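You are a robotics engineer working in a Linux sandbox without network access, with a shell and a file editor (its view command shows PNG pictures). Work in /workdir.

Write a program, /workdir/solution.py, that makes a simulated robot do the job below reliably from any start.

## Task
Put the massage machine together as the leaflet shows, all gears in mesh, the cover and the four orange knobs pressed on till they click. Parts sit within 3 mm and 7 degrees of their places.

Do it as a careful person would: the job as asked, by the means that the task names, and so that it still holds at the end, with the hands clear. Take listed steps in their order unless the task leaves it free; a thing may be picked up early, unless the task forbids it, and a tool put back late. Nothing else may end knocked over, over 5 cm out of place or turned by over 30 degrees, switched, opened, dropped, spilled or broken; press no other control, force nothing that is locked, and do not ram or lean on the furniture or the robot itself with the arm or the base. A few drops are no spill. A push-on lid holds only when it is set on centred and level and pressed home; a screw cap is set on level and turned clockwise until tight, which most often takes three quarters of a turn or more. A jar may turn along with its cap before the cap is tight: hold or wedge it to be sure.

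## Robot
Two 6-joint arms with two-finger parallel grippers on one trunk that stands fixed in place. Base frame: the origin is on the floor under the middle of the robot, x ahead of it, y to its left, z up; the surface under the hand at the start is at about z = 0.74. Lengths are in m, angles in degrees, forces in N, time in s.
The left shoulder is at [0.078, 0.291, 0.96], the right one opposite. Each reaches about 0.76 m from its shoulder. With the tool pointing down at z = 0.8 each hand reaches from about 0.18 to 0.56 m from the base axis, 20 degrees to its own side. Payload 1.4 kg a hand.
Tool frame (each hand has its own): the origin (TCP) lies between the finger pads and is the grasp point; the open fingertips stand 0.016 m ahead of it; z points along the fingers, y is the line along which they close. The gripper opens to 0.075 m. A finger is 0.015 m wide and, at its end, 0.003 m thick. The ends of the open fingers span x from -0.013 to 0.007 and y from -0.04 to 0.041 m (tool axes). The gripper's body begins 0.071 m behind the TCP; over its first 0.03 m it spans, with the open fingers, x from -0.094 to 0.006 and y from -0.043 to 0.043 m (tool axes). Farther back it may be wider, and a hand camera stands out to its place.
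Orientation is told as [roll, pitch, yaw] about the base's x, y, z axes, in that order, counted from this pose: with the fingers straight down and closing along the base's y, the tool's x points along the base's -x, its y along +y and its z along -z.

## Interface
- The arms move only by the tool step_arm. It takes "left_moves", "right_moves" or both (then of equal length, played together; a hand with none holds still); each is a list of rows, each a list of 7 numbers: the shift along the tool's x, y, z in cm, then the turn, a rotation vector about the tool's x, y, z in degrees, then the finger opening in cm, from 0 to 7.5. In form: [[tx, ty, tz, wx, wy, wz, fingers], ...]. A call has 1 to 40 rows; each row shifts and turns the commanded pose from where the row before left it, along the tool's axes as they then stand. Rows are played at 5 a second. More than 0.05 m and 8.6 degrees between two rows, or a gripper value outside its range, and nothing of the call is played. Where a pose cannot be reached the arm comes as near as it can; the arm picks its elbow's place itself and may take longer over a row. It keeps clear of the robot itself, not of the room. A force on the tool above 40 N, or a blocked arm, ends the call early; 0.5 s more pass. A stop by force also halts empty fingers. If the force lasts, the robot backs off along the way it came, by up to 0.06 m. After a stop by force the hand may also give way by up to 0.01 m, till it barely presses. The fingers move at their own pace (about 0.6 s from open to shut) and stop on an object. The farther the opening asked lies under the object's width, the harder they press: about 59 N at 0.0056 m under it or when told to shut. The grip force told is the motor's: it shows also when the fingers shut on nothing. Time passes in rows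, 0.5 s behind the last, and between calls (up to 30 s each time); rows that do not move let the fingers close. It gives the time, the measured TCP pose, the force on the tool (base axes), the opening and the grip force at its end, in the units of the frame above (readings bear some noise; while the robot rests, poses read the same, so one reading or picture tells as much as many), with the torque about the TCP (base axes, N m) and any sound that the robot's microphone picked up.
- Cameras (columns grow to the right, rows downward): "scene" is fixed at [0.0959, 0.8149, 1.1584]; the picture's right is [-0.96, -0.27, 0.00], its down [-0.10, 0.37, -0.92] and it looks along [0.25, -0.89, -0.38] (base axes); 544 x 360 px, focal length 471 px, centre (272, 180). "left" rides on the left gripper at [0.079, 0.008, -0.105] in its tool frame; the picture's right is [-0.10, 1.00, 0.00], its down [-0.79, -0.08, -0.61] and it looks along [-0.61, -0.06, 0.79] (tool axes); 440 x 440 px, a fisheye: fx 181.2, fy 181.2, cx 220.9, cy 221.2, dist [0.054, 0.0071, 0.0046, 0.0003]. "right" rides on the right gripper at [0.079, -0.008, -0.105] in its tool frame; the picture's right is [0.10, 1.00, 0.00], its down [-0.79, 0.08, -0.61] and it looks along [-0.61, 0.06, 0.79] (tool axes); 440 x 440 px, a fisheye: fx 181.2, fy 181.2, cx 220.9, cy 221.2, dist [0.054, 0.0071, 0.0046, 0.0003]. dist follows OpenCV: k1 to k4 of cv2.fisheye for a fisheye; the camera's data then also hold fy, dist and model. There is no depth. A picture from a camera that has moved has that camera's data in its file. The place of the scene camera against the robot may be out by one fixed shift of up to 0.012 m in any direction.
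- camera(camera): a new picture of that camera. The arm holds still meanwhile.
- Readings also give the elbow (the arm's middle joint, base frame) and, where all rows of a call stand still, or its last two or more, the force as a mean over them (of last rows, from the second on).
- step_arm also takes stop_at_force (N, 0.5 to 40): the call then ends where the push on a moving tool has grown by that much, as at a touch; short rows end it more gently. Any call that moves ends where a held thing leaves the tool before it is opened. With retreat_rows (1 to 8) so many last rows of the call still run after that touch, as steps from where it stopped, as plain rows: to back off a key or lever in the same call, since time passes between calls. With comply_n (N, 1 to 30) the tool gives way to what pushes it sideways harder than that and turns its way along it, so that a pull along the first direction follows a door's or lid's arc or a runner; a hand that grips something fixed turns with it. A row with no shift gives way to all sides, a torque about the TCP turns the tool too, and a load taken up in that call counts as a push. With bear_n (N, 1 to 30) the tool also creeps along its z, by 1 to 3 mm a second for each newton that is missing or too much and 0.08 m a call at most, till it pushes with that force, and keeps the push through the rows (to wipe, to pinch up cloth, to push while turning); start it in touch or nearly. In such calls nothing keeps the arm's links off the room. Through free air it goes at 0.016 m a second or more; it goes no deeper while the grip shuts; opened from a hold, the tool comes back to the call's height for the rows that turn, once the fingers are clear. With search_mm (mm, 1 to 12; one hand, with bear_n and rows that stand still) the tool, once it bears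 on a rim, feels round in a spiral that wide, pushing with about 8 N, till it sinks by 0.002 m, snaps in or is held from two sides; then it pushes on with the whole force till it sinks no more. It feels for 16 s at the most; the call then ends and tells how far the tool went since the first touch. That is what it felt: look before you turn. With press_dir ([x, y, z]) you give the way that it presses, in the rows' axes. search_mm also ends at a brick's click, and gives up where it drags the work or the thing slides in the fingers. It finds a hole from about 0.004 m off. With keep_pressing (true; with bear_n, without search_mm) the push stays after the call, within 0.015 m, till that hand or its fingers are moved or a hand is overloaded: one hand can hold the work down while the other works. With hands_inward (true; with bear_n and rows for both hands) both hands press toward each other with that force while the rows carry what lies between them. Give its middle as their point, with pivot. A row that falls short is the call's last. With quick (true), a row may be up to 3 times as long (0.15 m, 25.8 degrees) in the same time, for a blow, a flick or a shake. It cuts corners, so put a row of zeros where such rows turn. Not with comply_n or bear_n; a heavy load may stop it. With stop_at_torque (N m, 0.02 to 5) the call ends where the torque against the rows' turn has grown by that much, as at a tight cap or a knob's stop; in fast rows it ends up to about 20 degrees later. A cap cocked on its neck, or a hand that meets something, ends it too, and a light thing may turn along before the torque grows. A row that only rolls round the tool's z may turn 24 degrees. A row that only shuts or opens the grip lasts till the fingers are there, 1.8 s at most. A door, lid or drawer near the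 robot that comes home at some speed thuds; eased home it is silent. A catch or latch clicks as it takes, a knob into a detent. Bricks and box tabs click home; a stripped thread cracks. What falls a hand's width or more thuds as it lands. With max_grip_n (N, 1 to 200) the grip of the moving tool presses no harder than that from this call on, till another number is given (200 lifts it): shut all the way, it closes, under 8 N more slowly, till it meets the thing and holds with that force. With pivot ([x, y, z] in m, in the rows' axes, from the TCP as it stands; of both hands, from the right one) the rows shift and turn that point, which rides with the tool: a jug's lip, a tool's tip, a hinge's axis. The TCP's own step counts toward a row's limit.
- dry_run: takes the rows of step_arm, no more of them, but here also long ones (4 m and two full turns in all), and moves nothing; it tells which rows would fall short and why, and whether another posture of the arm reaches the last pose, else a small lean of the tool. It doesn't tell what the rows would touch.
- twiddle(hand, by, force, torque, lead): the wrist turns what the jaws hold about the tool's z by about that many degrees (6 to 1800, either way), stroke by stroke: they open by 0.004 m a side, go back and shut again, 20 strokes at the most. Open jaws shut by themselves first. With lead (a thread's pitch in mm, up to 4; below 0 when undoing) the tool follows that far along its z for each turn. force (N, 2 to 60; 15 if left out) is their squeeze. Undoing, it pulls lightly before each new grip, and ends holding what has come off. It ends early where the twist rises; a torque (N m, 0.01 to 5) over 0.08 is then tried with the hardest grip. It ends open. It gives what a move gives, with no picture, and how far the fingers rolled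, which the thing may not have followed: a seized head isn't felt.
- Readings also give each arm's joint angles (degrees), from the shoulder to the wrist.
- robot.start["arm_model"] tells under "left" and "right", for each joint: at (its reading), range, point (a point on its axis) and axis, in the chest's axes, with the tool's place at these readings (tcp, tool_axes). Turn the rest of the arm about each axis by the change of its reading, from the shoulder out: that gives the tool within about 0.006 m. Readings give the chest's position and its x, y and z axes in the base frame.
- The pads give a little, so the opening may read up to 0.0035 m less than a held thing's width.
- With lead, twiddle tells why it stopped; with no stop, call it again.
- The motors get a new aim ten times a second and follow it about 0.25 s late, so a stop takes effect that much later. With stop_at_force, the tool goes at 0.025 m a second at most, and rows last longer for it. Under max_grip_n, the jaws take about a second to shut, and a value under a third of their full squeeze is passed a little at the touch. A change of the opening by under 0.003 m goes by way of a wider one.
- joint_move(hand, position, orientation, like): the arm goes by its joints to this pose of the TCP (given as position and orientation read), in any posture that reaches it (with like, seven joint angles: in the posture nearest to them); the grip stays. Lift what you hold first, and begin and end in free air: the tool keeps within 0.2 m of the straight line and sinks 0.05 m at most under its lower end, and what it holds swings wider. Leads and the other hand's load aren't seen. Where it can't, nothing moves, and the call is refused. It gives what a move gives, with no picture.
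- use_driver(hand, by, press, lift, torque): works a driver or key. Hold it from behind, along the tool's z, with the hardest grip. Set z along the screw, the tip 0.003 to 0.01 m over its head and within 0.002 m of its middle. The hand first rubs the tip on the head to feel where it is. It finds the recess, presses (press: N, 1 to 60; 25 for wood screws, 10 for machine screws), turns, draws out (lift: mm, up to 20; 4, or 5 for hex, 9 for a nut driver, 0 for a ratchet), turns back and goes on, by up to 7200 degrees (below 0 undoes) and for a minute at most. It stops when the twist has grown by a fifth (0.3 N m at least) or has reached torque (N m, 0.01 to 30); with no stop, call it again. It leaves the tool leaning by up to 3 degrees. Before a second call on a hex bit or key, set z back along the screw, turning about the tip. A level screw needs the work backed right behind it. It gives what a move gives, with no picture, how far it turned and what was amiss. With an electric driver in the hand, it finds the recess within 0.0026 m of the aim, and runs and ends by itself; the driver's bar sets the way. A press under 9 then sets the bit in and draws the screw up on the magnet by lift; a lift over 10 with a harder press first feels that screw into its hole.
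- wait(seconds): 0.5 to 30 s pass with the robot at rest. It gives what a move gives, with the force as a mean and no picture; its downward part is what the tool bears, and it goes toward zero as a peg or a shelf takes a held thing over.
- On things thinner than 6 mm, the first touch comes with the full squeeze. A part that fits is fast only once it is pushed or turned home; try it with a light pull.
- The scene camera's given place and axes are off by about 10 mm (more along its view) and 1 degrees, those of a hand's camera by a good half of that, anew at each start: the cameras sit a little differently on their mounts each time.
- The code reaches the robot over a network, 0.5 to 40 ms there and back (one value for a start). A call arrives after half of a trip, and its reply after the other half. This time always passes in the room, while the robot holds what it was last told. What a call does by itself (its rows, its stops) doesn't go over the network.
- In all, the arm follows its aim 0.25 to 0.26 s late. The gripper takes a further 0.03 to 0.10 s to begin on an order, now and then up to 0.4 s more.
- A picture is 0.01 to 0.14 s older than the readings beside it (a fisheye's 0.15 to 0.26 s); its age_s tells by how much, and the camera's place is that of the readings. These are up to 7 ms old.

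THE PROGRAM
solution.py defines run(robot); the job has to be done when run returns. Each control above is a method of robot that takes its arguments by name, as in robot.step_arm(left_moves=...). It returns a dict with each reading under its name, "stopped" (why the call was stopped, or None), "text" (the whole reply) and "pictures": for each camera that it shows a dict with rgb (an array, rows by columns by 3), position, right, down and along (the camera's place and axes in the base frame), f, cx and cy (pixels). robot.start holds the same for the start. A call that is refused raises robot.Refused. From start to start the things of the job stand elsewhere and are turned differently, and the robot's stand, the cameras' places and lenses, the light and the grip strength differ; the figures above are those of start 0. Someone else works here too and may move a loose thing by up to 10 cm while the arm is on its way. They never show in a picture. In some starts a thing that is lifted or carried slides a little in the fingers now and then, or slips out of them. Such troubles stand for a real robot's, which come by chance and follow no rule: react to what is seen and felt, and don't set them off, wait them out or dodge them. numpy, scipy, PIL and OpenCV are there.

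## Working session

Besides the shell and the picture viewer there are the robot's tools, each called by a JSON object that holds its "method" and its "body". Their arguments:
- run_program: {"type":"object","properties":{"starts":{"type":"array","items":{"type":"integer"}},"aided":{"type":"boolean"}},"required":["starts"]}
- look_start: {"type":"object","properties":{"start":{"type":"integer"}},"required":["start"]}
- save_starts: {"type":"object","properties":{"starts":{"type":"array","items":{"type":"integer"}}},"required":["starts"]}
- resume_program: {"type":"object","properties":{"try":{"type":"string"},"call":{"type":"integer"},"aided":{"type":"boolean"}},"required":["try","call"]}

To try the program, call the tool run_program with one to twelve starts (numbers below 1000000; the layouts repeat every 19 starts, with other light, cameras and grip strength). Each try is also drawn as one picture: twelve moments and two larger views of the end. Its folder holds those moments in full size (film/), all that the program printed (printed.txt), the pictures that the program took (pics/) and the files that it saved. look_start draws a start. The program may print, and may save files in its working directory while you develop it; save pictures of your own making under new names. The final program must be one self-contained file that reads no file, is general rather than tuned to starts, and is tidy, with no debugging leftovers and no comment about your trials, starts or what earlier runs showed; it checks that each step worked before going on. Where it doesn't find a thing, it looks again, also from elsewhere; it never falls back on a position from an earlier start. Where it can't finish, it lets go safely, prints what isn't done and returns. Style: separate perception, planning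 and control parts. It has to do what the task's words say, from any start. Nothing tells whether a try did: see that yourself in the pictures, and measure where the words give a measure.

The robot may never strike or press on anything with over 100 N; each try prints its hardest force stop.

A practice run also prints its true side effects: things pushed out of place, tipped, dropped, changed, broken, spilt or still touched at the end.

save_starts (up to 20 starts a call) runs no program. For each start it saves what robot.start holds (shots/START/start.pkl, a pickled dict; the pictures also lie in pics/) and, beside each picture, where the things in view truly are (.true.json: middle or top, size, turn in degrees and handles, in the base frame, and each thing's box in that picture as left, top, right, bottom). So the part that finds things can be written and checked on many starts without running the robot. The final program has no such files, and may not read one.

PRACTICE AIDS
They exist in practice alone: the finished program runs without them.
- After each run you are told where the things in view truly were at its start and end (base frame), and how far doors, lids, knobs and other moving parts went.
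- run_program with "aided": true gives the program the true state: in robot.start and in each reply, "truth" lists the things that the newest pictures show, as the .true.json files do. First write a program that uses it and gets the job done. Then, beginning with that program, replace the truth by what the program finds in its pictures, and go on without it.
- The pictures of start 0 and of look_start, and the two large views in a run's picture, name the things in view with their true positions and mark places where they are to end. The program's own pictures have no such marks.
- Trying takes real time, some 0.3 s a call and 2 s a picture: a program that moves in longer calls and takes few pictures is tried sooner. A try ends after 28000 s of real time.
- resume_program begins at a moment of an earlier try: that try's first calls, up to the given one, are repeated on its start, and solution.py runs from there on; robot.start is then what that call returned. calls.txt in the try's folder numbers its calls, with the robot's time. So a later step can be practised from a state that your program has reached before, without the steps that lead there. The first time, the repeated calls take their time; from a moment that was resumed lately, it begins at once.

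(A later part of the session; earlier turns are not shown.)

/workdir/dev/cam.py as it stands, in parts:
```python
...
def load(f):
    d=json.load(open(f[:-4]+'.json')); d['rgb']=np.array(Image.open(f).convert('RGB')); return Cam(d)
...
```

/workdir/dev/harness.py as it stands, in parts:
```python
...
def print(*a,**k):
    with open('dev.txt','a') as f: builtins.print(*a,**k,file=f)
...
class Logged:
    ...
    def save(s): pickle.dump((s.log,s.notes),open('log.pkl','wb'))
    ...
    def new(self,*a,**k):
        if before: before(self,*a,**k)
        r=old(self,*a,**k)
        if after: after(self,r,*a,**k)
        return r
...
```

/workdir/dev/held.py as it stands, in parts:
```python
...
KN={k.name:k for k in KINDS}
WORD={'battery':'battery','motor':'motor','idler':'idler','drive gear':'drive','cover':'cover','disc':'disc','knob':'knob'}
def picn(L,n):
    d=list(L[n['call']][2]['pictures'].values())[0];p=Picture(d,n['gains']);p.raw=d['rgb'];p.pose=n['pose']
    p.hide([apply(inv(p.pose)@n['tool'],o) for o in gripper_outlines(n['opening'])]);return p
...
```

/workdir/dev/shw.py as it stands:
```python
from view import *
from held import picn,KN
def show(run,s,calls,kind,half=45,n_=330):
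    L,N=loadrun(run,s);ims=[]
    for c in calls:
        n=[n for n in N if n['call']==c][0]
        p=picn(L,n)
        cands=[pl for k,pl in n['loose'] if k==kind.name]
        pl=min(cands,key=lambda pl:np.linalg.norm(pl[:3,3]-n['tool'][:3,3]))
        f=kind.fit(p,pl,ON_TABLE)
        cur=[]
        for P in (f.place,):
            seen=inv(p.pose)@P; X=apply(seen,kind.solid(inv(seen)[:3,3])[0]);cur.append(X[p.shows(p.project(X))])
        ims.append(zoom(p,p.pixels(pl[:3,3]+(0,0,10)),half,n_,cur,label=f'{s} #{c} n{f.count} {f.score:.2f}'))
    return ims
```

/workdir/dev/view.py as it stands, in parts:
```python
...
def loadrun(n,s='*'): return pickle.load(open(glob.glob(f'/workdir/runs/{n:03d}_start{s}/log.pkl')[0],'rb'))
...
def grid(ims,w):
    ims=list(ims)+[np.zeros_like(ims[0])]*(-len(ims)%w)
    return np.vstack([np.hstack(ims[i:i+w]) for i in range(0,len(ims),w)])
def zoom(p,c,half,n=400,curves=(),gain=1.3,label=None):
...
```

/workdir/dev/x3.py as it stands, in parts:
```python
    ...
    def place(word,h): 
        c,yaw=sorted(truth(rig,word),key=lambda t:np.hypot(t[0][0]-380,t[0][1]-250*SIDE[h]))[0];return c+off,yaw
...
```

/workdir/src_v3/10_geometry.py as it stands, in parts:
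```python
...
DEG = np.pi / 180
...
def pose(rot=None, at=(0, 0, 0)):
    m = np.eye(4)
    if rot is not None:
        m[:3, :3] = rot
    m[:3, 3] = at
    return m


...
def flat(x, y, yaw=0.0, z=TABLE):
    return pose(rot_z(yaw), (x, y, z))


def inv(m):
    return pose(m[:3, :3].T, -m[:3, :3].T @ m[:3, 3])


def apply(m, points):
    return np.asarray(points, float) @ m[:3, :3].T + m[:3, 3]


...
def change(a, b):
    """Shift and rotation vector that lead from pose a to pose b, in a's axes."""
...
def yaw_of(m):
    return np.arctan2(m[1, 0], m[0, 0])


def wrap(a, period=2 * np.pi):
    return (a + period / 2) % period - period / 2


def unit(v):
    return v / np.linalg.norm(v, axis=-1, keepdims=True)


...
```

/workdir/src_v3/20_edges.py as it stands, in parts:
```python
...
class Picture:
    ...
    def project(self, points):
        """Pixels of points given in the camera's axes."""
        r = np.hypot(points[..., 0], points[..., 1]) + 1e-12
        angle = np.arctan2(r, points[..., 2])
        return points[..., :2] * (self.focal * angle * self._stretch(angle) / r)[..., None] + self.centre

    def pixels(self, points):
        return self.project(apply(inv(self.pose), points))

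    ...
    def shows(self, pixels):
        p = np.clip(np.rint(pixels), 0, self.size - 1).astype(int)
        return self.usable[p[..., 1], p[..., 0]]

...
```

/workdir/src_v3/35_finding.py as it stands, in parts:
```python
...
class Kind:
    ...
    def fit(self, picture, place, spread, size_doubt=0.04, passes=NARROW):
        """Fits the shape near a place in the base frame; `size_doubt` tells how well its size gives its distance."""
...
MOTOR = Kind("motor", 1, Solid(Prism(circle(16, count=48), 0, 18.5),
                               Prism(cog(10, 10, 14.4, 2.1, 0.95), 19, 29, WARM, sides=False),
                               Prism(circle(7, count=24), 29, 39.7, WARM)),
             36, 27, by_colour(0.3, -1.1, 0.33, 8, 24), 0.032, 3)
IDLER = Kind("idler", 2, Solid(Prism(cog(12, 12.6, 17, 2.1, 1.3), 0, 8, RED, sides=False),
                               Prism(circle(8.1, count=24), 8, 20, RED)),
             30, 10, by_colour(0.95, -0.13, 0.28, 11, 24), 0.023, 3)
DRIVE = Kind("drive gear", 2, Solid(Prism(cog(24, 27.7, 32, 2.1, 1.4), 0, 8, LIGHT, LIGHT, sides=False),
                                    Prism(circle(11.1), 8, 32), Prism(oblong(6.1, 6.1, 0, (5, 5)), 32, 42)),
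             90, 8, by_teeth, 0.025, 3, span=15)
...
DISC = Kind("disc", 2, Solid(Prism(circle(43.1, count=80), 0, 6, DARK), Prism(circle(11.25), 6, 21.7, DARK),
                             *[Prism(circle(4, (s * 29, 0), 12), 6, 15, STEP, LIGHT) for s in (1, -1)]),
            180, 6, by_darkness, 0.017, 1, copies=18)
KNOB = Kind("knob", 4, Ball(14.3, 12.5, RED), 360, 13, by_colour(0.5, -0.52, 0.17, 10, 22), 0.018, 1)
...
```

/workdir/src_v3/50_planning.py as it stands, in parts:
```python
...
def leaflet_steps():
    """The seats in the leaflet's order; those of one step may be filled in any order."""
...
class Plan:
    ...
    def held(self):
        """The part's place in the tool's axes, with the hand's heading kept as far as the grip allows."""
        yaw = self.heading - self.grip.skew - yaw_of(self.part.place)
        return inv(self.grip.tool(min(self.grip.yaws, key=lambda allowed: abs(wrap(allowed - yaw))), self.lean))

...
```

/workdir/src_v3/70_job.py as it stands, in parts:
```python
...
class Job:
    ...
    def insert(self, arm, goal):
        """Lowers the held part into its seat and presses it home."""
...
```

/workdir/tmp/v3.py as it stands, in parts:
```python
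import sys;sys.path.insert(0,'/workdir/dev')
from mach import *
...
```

View /workdir/tmp/a.png

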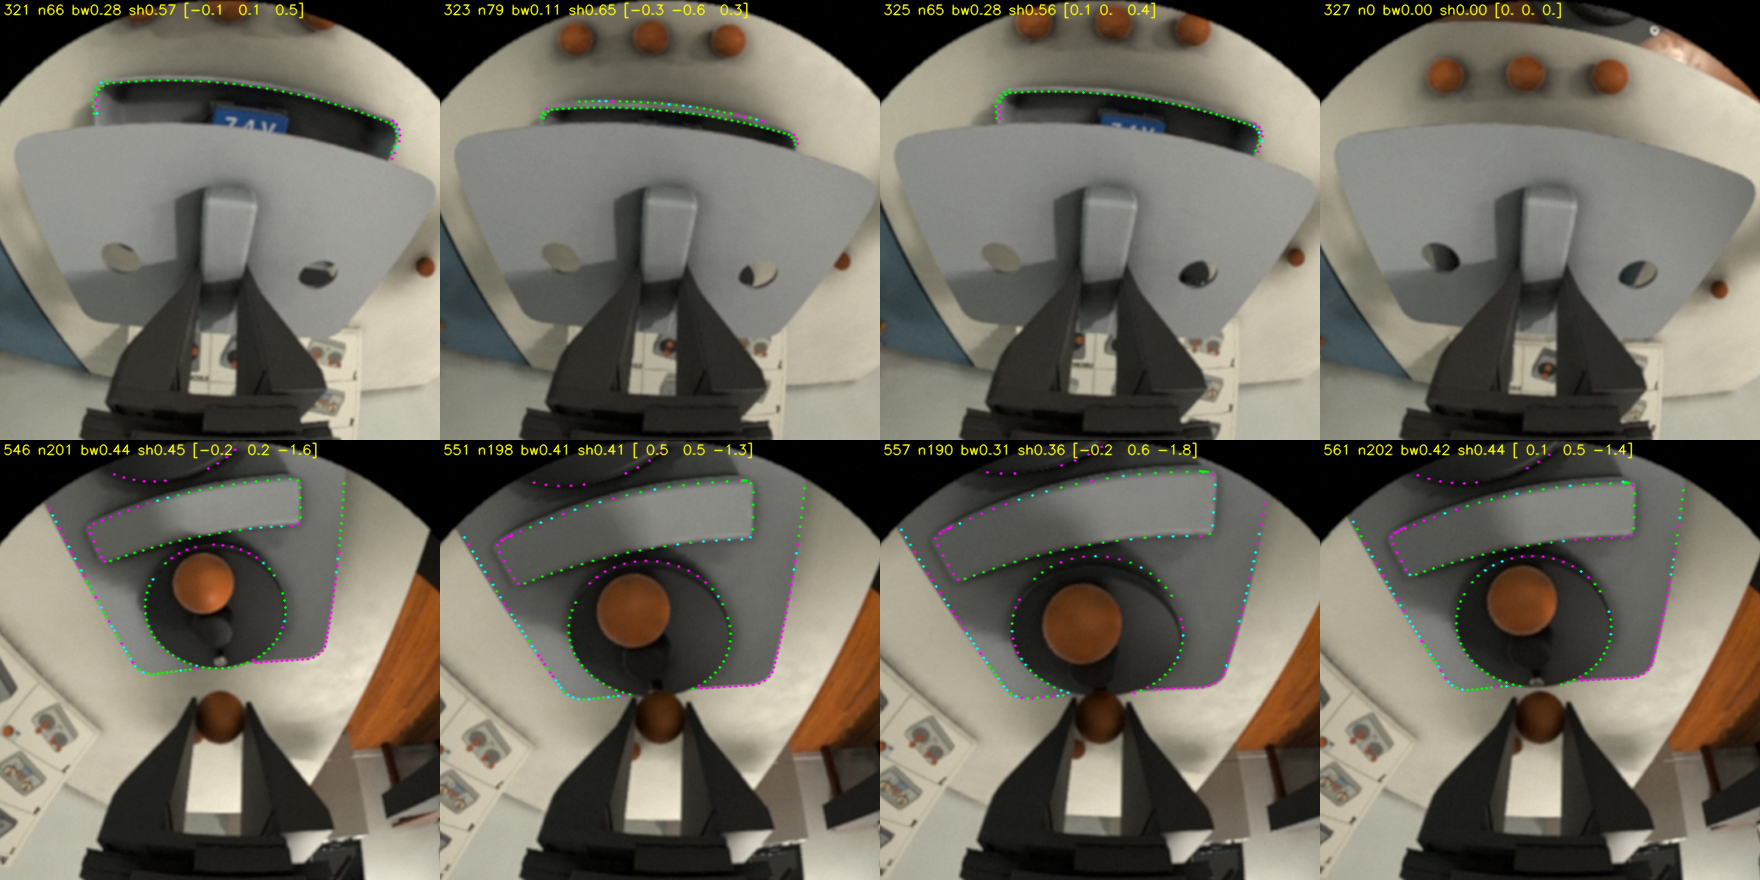

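```bash
cd /workdir && export OMP_NUM_THREADS=1 OPENBLAS_NUM_THREADS=1 && cat > dev/errs.py <<'E'
import glob,re,sys
import numpy as np
np.set_printoptions(precision=1,suppress=True,linewidth=200)
E={};Y={}
for d in sorted(g for r in sys.argv[1:] for g in glob.glob(f'/workdir/runs/{int(r):03d}_start*')):
    kind=None;last=None;first=True
    for l in open(d+'/dev.txt'):
        m=re.search(r'PICK (\w+)',l)
        if m: kind=m[1];first=True
        m=re.search(r'#(\d+) held.* est \[(.*?)\] true \[(.*?)\]',l)
        if m: last=(m[1],np.array(m[2].split(),float),np.array(m[3].split(),float))
        if ' bear6 ' in l and first and last:
            first=False;e=last[1][:3]-last[2][:3]
            if np.hypot(*e[:2])<15: E.setdefault(kind,[]).append((np.hypot(*e[:2]),e[2],d.split('start')[1]+'#'+last[0]))
        m=re.search(r'DONE (\w+).*?(\[.*?\]|None) true \[(.*?)\]',l)
        if m and m[1] in('drive','disc','idler','motor') and m[2]!='None': Y.setdefault(m[1],[]).append(float(m[2][1:-1].split()[5])-float(m[3].split()[3]))
for k,v in E.items():
    h=np.array([x[0] for x in v]);z=np.array([x[1] for x in v])
    print(k,len(v),'xy p50/p90',np.percentile(h,[50,90]),'z %.1f+-%.1f'%(z.mean(),z.std()),'worst',[(round(x[0],1).item(),x[2]) for x in sorted(v)[::-1][:4]])
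for k,v in Y.items(): print(k,'yaw est-true p50/p90/max',np.percentile(np.abs(v),[50,90,100]))
E
python dev/errs.py 21 22; cat > tmp/v4.py <<'E'
import sys;sys.path.insert(0,'/workdir/dev')
from shw import *
run,s=map(int,sys.argv[1:3])
L,N=loadrun(run,s);ims=[]
for c in map(int,sys.argv[3:]):
    i=[i for i,n in enumerate(N) if n['call']>=c][0];n=N[i];p=picn(L,n);k=KN[n['load'][0]]
    pl=n['tool']@(N[i+1]['load'] or n['load'])[1]
    f=k.fit(p,pl,(2,2,2,.01,.01,.01));s0=k.fit(p,pl,[1e-3]*6,1e-5).seen
    X=[apply(z,k.solid(inv(z)[:3,3])[0]) for z in (s0,f.seen)]
    ims.append(zoom(p,p.pixels(pl[:3,3]+(0,0,12)),40 if k is KNOB else 60,330,[x[p.shows(p.project(x))] for x in X],label=f"{n['call']} {f.score:.2f} {change(n['tool']@pose(at=(inv(n['tool'])@pl)[:3,3]),pose(n['tool'][:3,:3],f.place[:3,3]))[:3].round(1)}",gain=1.6))
save(grid(ims,5))
E
python tmp/v4.py 22 9 543 546 551 561 629
```

```text
battery 18 xy p50/p90 [0.9 1.7] z -1.6+-4.4 worst [(2.2, '3#42'), (1.7, '5#42'), (1.7, '6#59'), (1.6, '9#119')]
motor 18 xy p50/p90 [1.1 1.7] z 0.2+-0.7 worst [(1.9, '11#80'), (1.8, '12#71'), (1.6, '6#91'), (1.6, '18#66')]
idler 36 xy p50/p90 [0.9 1.3] z 0.2+-1.1 worst [(3.7, '16#102'), (1.6, '18#109'), (1.4, '12#118'), (1.4, '3#109')]
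drive 36 xy p50/p90 [0.9 2.3] z 0.2+-0.9 worst [(3.2, '0#168'), (2.8, '4#192'), (2.6, '2#140'), (2.5, '15#172')]
cover 20 xy p50/p90 [0.8 1.8] z 1.4+-3.9 worst [(3.7, '11#238'), (2.6, '3#401'), (1.7, '1#251'), (1.6, '3#517')]
disc 36 xy p50/p90 [0.7 1.4] z -0.5+-0.7 worst [(1.5, '9#501'), (1.5, '3#551'), (1.4, '6#234'), (1.4, '17#304')]
knob 76 xy p50/p90 [1.3 2.8] z -0.4+-0.8 worst [(4.3, '9#551'), (3.9, '9#637'), (3.8, '9#879'), (3.6, '9#958')]
motor yaw est-true p50/p90/max [0.5 1.  1.1]
idler yaw est-true p50/p90/max [0.5 0.8 1. ]
drive yaw est-true p50/p90/max [ 0.3  0.7 15.6]
disc yaw est-true p50/p90/max [0.4 0.9 1.3]
```

View /workdir/tmp/a.png

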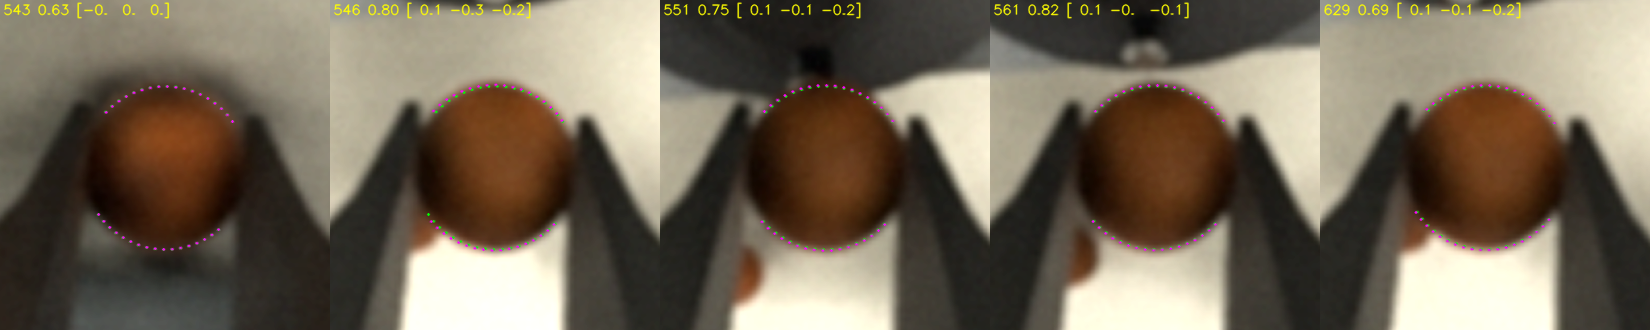

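```bash
cd /workdir && export OMP_NUM_THREADS=1 OPENBLAS_NUM_THREADS=1 && cat > dev/phase.py <<'E'
from view import *
import sys
SE=[s for st in leaflet_steps() for s in st if s.kind in(MOTOR,IDLER,DRIVE,DISC)]
W={'motor':'motor','idler':'idler','drive gear':'drive','disc':'disc'}
for d in sorted(g for r in sys.argv[1:] for g in glob.glob(f'/workdir/runs/{int(r):03d}_start*')):
    L,N=pickle.load(open(d+'/log.pkl','rb'));H=None;hist=[[] for s in SE]
    for n in N:
        T=L[n['call']][2].get('truth') or []
        h=[t for t in T if 'housing' in t['name']]
        if h: H=flat(h[0]['centre'][0]*1e3,h[0]['centre'][1]*1e3,h[0]['yaw']*DEG)
        if H is None or n['load']: continue
        for s,o in zip(SE,hist):
            for t in T:
                if W[s.kind.name] in t['name']:
                    c=apply(inv(H),np.array(t['centre'])*1e3)
                    if np.linalg.norm(c[:2]-s.drawn[:2,3])<5: o.append(round(wrap(t['yaw']*DEG-yaw_of(H)-yaw_of(s.drawn),s.kind.period)/DEG))
    print(d.split('start')[1].rjust(3),*[f"{s.kind.name[:3]} {o[0]}>{o[-1]}".ljust(11) if o else '-' for s,o in zip(SE,hist)])
E
cd dev && python phase.py 22
```

```text
  1 mot 1>1     idl 0>0     idl 3>3     dri 1>1     dri -2>-2   dis 1>2     dis -2>-2  
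 12 mot 0>0     idl 0>-1    idl 2>4     dri 0>1     dri 0>-3    dis 0>1     dis 0>-4   
 15 mot 0>0     idl 1>1     idl -1>0    dri 0>-1    dri 1>-2    dis -2>0    dis -2>-1  
 16 mot -2>-1   idl -1>-4   idl 1>1     dri 1>4     dri -1>-1   dis 0>2     dis -1>-1  
 17 mot 0>0     idl 1>1     idl -1>-3   dri 0>1     dri 2>3     dis 0>1     dis 0>4    
 18 mot 0>0     idl -1>-1   idl 0>0     dri 0>0     dri -1>-2   dis 0>0     dis -1>-2  
  2 mot 1>1     idl 1>1     idl -1>-3   dri 0>-1    dri 2>4     dis 0>-1    dis 2>4    
  4 mot 0>0     idl -1>-1   idl 0>0     dri 0>-1    dri 0>0     dis 0>1     dis -1>-2  
  5 mot -1>-1   idl 1>1     idl -1>-1   dri -1>-1   dri -1>0    dis -1>-1   dis -1>0   
  6 mot 5>5     idl -3>-3   idl 3>5     dri 0>-1    dri -4>-2   dis -1>-1   dis -6>-2  
  8 mot 0>0     idl 1>2     idl -2>-2   dri 0>-1    dri 2>2     dis 0>-1    dis 0>2    
  9 mot 0>14    idl 0>-4    idl 0>9     dri 1>-15   dri 0>7     dis 0>-17   dis 2>7    
```

```bash
cd /workdir/dev && export OMP_NUM_THREADS=1 OPENBLAS_NUM_THREADS=1 && cat > bias.py <<'E'
from shw import *
from held import WORD
E={}
for d in sorted(g for r in sys.argv[1:] for g in glob.glob(f'/workdir/runs/{int(r):03d}_start*')):
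    L,N=pickle.load(open(d+'/log.pkl','rb'));k=0
    for i,n in enumerate(N[:-1]):
        k=k+1 if n['load'] else 0
        if k!=3 or not N[i+1]['load']: continue
        name=n['load'][0];T=L[n['call']][2].get('truth') or []
        H=[t for t in T if 'housing' in t['name']]
        if not H: continue
        H=flat(H[0]['centre'][0]*1e3,H[0]['centre'][1]*1e3,H[0]['yaw']*DEG)
        m=inv(n['housing'])@n['tool']@N[i+1]['load'][1]
        C=[apply(inv(H),np.array(t['centre'])*1e3)-(0,0,t['size'][2]*500) for t in T if WORD[name] in t['name']]
        C=[c for c in C if np.linalg.norm(c-m[:3,3])<8]
        if not C: continue
        ray=unit(m[:3,3]+(0,0,10)-(inv(n['housing'])@n['pose'])[:3,3]);f=unit(ray*(1,1,0));e=m[:3,3]-C[0]
        E.setdefault(name,[]).append([np.degrees(np.arccos(-ray[2])),e@f,e@np.cross((0,0,1),f),e[2],n['seen']])
for k,v in E.items():
    v=np.array(v)
    for lo,hi in ((0,42),(42,52),(52,90)):
        w=v[(v[:,0]>=lo)&(v[:,0]<hi)]
        if len(w)>1: print(k[:5].ljust(6),lo,len(w),'ahead/side/z mean',w[:,1:4].mean(0).round(1),'sd',w[:,1:4].std(0).round(1))
E
python bias.py 21 22
```

```text
batte  0 12 ahead/side/z mean [ 0.4  0.1 -0.2] sd [0.9 0.4 1. ]
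batte  42 3 ahead/side/z mean [ 0.3 -0.3  0.2] sd [1.  0.1 0.4]
motor  0 7 ahead/side/z mean [ 0.4 -0.5 -0.4] sd [0.6 0.4 0.6]
motor  42 4 ahead/side/z mean [-0.9 -0.5  0.7] sd [0.6 0.3 0.6]
motor  52 7 ahead/side/z mean [-0.7 -0.3  0.4] sd [0.9 0.5 0.5]
idler  0 20 ahead/side/z mean [ 0.6 -0.3  0. ] sd [0.9 0.5 1.2]
idler  42 5 ahead/side/z mean [ 0.7 -0.2  0. ] sd [0.4 0.4 0.7]
idler  52 11 ahead/side/z mean [0.2 0.  0.5] sd [0.7 0.6 0.9]
drive  0 16 ahead/side/z mean [ 0.1 -0.4  0.3] sd [0.6 0.6 0.9]
drive  42 5 ahead/side/z mean [ 0.3 -0.4  0.3] sd [0.3 0.6 0.5]
drive  52 15 ahead/side/z mean [ 1.2 -0.   0.1] sd [1.4 0.6 1. ]
cover  0 14 ahead/side/z mean [-0.5  0.3  0.2] sd [0.5 0.6 0.5]
cover  42 6 ahead/side/z mean [-1.1 -0.1  0.6] sd [1.  0.7 0.8]
disc   0 21 ahead/side/z mean [-0.2 -0.2 -0.5] sd [0.6 0.6 0.8]
disc   42 10 ahead/side/z mean [ 0.  -0.3 -0.4] sd [0.6 0.6 0.6]
disc   52 6 ahead/side/z mean [-0.5 -0.3 -0.3] sd [0.6 0.4 0.4]
knob   0 24 ahead/side/z mean [-0.6 -0.3 -0.6] sd [0.7 0.6 0.9]
knob   42 24 ahead/side/z mean [-1.4 -0.2 -0.1] sd [0.7 0.5 0.7]
knob   52 11 ahead/side/z mean [-2.6 -0.5 -0.2] sd [0.8 0.9 0.5]
```

```bash
cd /workdir/dev && export OMP_NUM_THREADS=1 OPENBLAS_NUM_THREADS=1 && cat > bias2.py <<'E'
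from shw import *
from held import WORD
E={}
for d in sorted(g for r in sys.argv[1:] for g in glob.glob(f'/workdir/runs/{int(r):03d}_start*')):
    L,N=pickle.load(open(d+'/log.pkl','rb'));k=0
    for i,n in enumerate(N[:-1]):
        k=k+1 if n['load'] else 0
        if k not in(2,3) or not N[i+1]['load'] or not n['seen']: continue
        name=n['load'][0];T=L[n['call']][2].get('truth') or []
        if name not in('knob','drive gear','disc','idler'): continue
        H=[t for t in T if 'housing' in t['name']]
        if not H: continue
        H=flat(H[0]['centre'][0]*1e3,H[0]['centre'][1]*1e3,H[0]['yaw']*DEG)
        m=inv(n['housing'])@n['tool']@N[i+1]['load'][1]
        C=[apply(inv(H),np.array(t['centre'])*1e3)-(0,0,t['size'][2]*500) for t in T if WORD[name] in t['name']]
        C=[c for c in C if np.linalg.norm(c-m[:3,3])<8]
        if not C: continue
        p=picn(L,n);K=KN[name];tp=m.copy();tp[:3,3]=C[0]
        f=K.fit(p,n['housing']@tp,(6,6,6,.003,.003,.03),1e-4)
        if f.score<.45: continue
        ray=unit(m[:3,3]+(0,0,K.level)-(inv(n['housing'])@n['pose'])[:3,3]);sd=unit(np.cross((0,0,1),ray));up=np.cross(ray,sd)
        e=(inv(n['housing'])@f.place)[:3,3]-C[0];e0=m[:3,3]-C[0]
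        E.setdefault(name,[]).append([np.degrees(np.arccos(-ray[2])),e@ray,e@up,e0@ray,e0@up])
    sz=[t['size'] for t in L[0][2]['truth'] if 'knob' in t['name']][0]
print(sz)
for k,v in E.items():
    v=np.array(v)
    for lo,hi in ((0,42),(42,52),(52,90)):
        w=v[(v[:,0]>=lo)&(v[:,0]<hi)]
        if len(w)>1: print(k[:5].ljust(6),lo,len(w),'free fit depth/up, used depth/up: mean',w[:,1:].mean(0).round(1),'sd',w[:,1:].std(0).round(1))
E
python bias2.py 21 22
```

```text
[0.029, 0.029, 0.027]
idler  0 41 free fit depth/up, used depth/up: mean [-0.9  0.6  0.3  0.6] sd [1.2 0.7 1.3 0.7]
idler  42 10 free fit depth/up, used depth/up: mean [-0.9  0.6  0.1  0.6] sd [0.7 0.3 0.9 0.3]
idler  52 21 free fit depth/up, used depth/up: mean [-2.5  0.5 -0.   0.5] sd [0.9 0.6 0.9 0.6]
drive  0 35 free fit depth/up, used depth/up: mean [-2.   0.5 -0.   0.5] sd [0.8 0.7 0.9 0.7]
drive  42 8 free fit depth/up, used depth/up: mean [-2.6  0.6  0.3  0.6] sd [0.9 0.3 0.7 0.3]
drive  52 29 free fit depth/up, used depth/up: mean [-1.7  0.8  0.8  0.7] sd [1.2 0.4 1.6 0.4]
disc   0 47 free fit depth/up, used depth/up: mean [ 0.5 -0.4  0.2 -0.4] sd [0.9 0.5 0.9 0.4]
disc   42 14 free fit depth/up, used depth/up: mean [ 0.5 -0.2  0.6 -0.1] sd [0.8 0.4 0.7 0.4]
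disc   52 9 free fit depth/up, used depth/up: mean [ 0.3 -0.5 -0.3 -0.5] sd [0.6 0.5 0.5 0.5]
knob   0 62 free fit depth/up, used depth/up: mean [-1.5 -0.8  0.2 -0.8] sd [2.3 0.5 1.1 0.5]
knob   42 50 free fit depth/up, used depth/up: mean [-3.8 -1.  -1.  -1. ] sd [1.7 0.5 0.9 0.5]
knob   52 14 free fit depth/up, used depth/up: mean [-4.6 -1.1 -2.  -1.1] sd [1.2 0.5 1.2 0.5]
```

```bash
cd /workdir && export OMP_NUM_THREADS=1 OPENBLAS_NUM_THREADS=1 && grep -A12 -m1 "PICK battery" runs/022_start2/dev.txt | cut -c1-150 | grep -v "trim\|loose"; grep -A40 -m1 "PICK battery" runs/022_start1/dev.txt | cut -c1-150 | grep -v "loose\| look "| head -26; python tmp/v4.py 22 2 36 39 42 46; cp tmp/a.png tmp/b.png; python tmp/v4.py 22 9 113 116 119 123;  python -c "
from PIL import Image
a,b=Image.open('tmp/a.png'),Image.open('tmp/b.png');c=Image.new('RGB',(1320,660));c.paste(b,(0,0));c.paste(a,(0,330));c.save('tmp/a.png')"
```

```text
#31 t68 PICK battery right lean 20 heading 15 width 52 cost 1.5 
  #37 at grasp [0.5 0.4] z -0.0
  #39 gripped True w51.2 [ 4.6  0.2 34.1]
  #42 look est [ 0.7 -0.1 52.8 -0.4  0.4  0.2] true [ 2.  -2.2 54.4  0.   0. ] F [1.1 0.2 1.1] w51.2
  #42 held est [ 0.7 -0.  52.9 -0.1  0.5 -0.1] true [ 2.  -2.2 54.4  0.   0. ] F [1.1 0.2 1.1] w51.2
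  #45 look est [ 2.7 -1.7 13.8 -0.5 -0.4 -0. ] true [ 3.  -3.2 15.4  0.   1. ] F [ 1.  -0.4  0.7] w51.2
  #45 held est [ 2.7 -2.   1.3 -1.  -0.4  0.1] true [ 3.  -3.2 15.4  0.   1. ] F [ 1.  -0.4  0.7] w51.2
  #48 bear6 est [ 0.1 -0.4 -2.5 -0.5  0.3 -1. ] true  F [ 1.9  1.4 -0.6] w51.2
  #49 look est [ 0.1 -0.2 -2.2 -0.5  0.3 -1. ] true [ 1.  -2.2 11.4 -1.   0. ] F [ 1.9  1.4 -0.6] w51.2
#31 t69 PICK battery right lean 30 heading -25 width 52 cost 3.7 
  #35 trim [2.3 2.9 7. ] -> [1.  0.1 0.1] [ 0.3 -0.4  0.5] n 2
  #36 trim [-0.3  0.6 -0.2] -> [-0.3  0.6 -0.2] [-0.1 -0.2  0.2] n 0
  #36 at grasp [0.6 0.4] z -0.3
  #38 gripped True w51.2 [ 9.  -0.2 32.9]
  #41 held est [ 1.5  0.1 54.1  2.1  0.  -0.1] true [ 2.  -0.2 51.4  0.   1. ] F [-2.9 -4.7  1. ] w51.2
  #44 held est [ 1.6 -1.9 14.5  0.5  0.2  0.1] true [ 2.  -2.2 14.4  1.   1. ] F [ 0.2 -0.4  2.5] w51.2
  #46 trim [-1.8 -1.5 -2. ] -> [ 0.2 -0.2 -4.3] [-0.  -0.1  0.1] n 2
  #48 bear6 est [-0.6  0.7  1.8 -0.1 -0.2 -0.1] true  F [-0.4 -0.7  0.7] w51.2
  #49 home? battery [-0.  -0.1  2.7  0.4 -0.  -0.4] true [-0.  -0.2  0.4  0.   2. ]
  #53 held est [ 1.9 -1.  14.4  0.2  0.2 -0.1] true [ 2.  -1.2 14.4  1.   2. ] F [-0.3 -0.2  1.2] w51.2
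  #56 trim [-0.5 -1.5 -2.1] -> [-0.  -0.2 -4. ] [-0.3 -0.1 -0.4] n 3
  #58 bear6 est [-0.3  0.5  1.2 -0.3 -0.3  0.5] true  F [-0.5 -1.3  0.9] w51.2
  #59 home? battery [ 0.  -0.   2.6  0.4  0.  -0. ] true [-0.  -0.2  0.4  1.   2. ]
  #63 held est [ 1.2 -0.9 15.9  0.2 -0.1  0. ] true [ 1.  -1.2 15.4  1.   2. ] F [-0.2  0.9  2. ] w51.2
  #63 trim [-0.1 -0.7 -0.6] -> [-0.1 -0.7 -0.6] [-0.1  0.2  0.1] n 0
  #65 bear6 est [ 1.6 -1.2 12.1  0.2  0.   0. ] true  F [1.  0.4 0.8] w51.2
  #67 bear6w est [-0.2  0.9  1.1 -0.4 -0.3 -0. ] true  F [-0.1  0.4 -0.8] w51.2
  #68 look(no machine) est [-0.2  1.   0.8 -0.5 -0.3 -0. ] true [-0.  -0.2  0.4  1.   2. ] F [-0.1  0.4 -0.8] w51.2
  #68 home? battery [ 0.  -0.   2.9  0.5  0.   0.6] true [-0.  -0.2  0.4  1.   2. ]
  #72 held est [-0.3 -0.9 15.8  0.3 -0.1  0. ] true [-0.  -1.2 14.4  1.   2. ] F [-3.3 -3.2  0.8] w51.2
  #74 trim [-0.9 -0.1 -0.7] -> [-0.2 -0.4 -1. ] [0.  0.1 0.1] n 2
  #76 bear6 est [-1.   0.5  1.7  0.  -0.2 -0.1] true  F [-2.4 -1.   0.9] w51.2
  #77 home? battery [ 0.  -0.1  2.8  0.4  0.   0.5] true [-0.  -0.2  0.4  1.   2. ]
  #81 held est [ 0.8 -0.2 16.4 -0.1  0.   0. ] true [ 1.  -1.2 15.4  1.   2. ] F [-1.2 -0.9  2.3] w51.2
  #81 trim [-0.  -0.5 -0.1] -> [-0.  -0.5 -0.1] [-0.  -0.1 -0. ] n 0
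```

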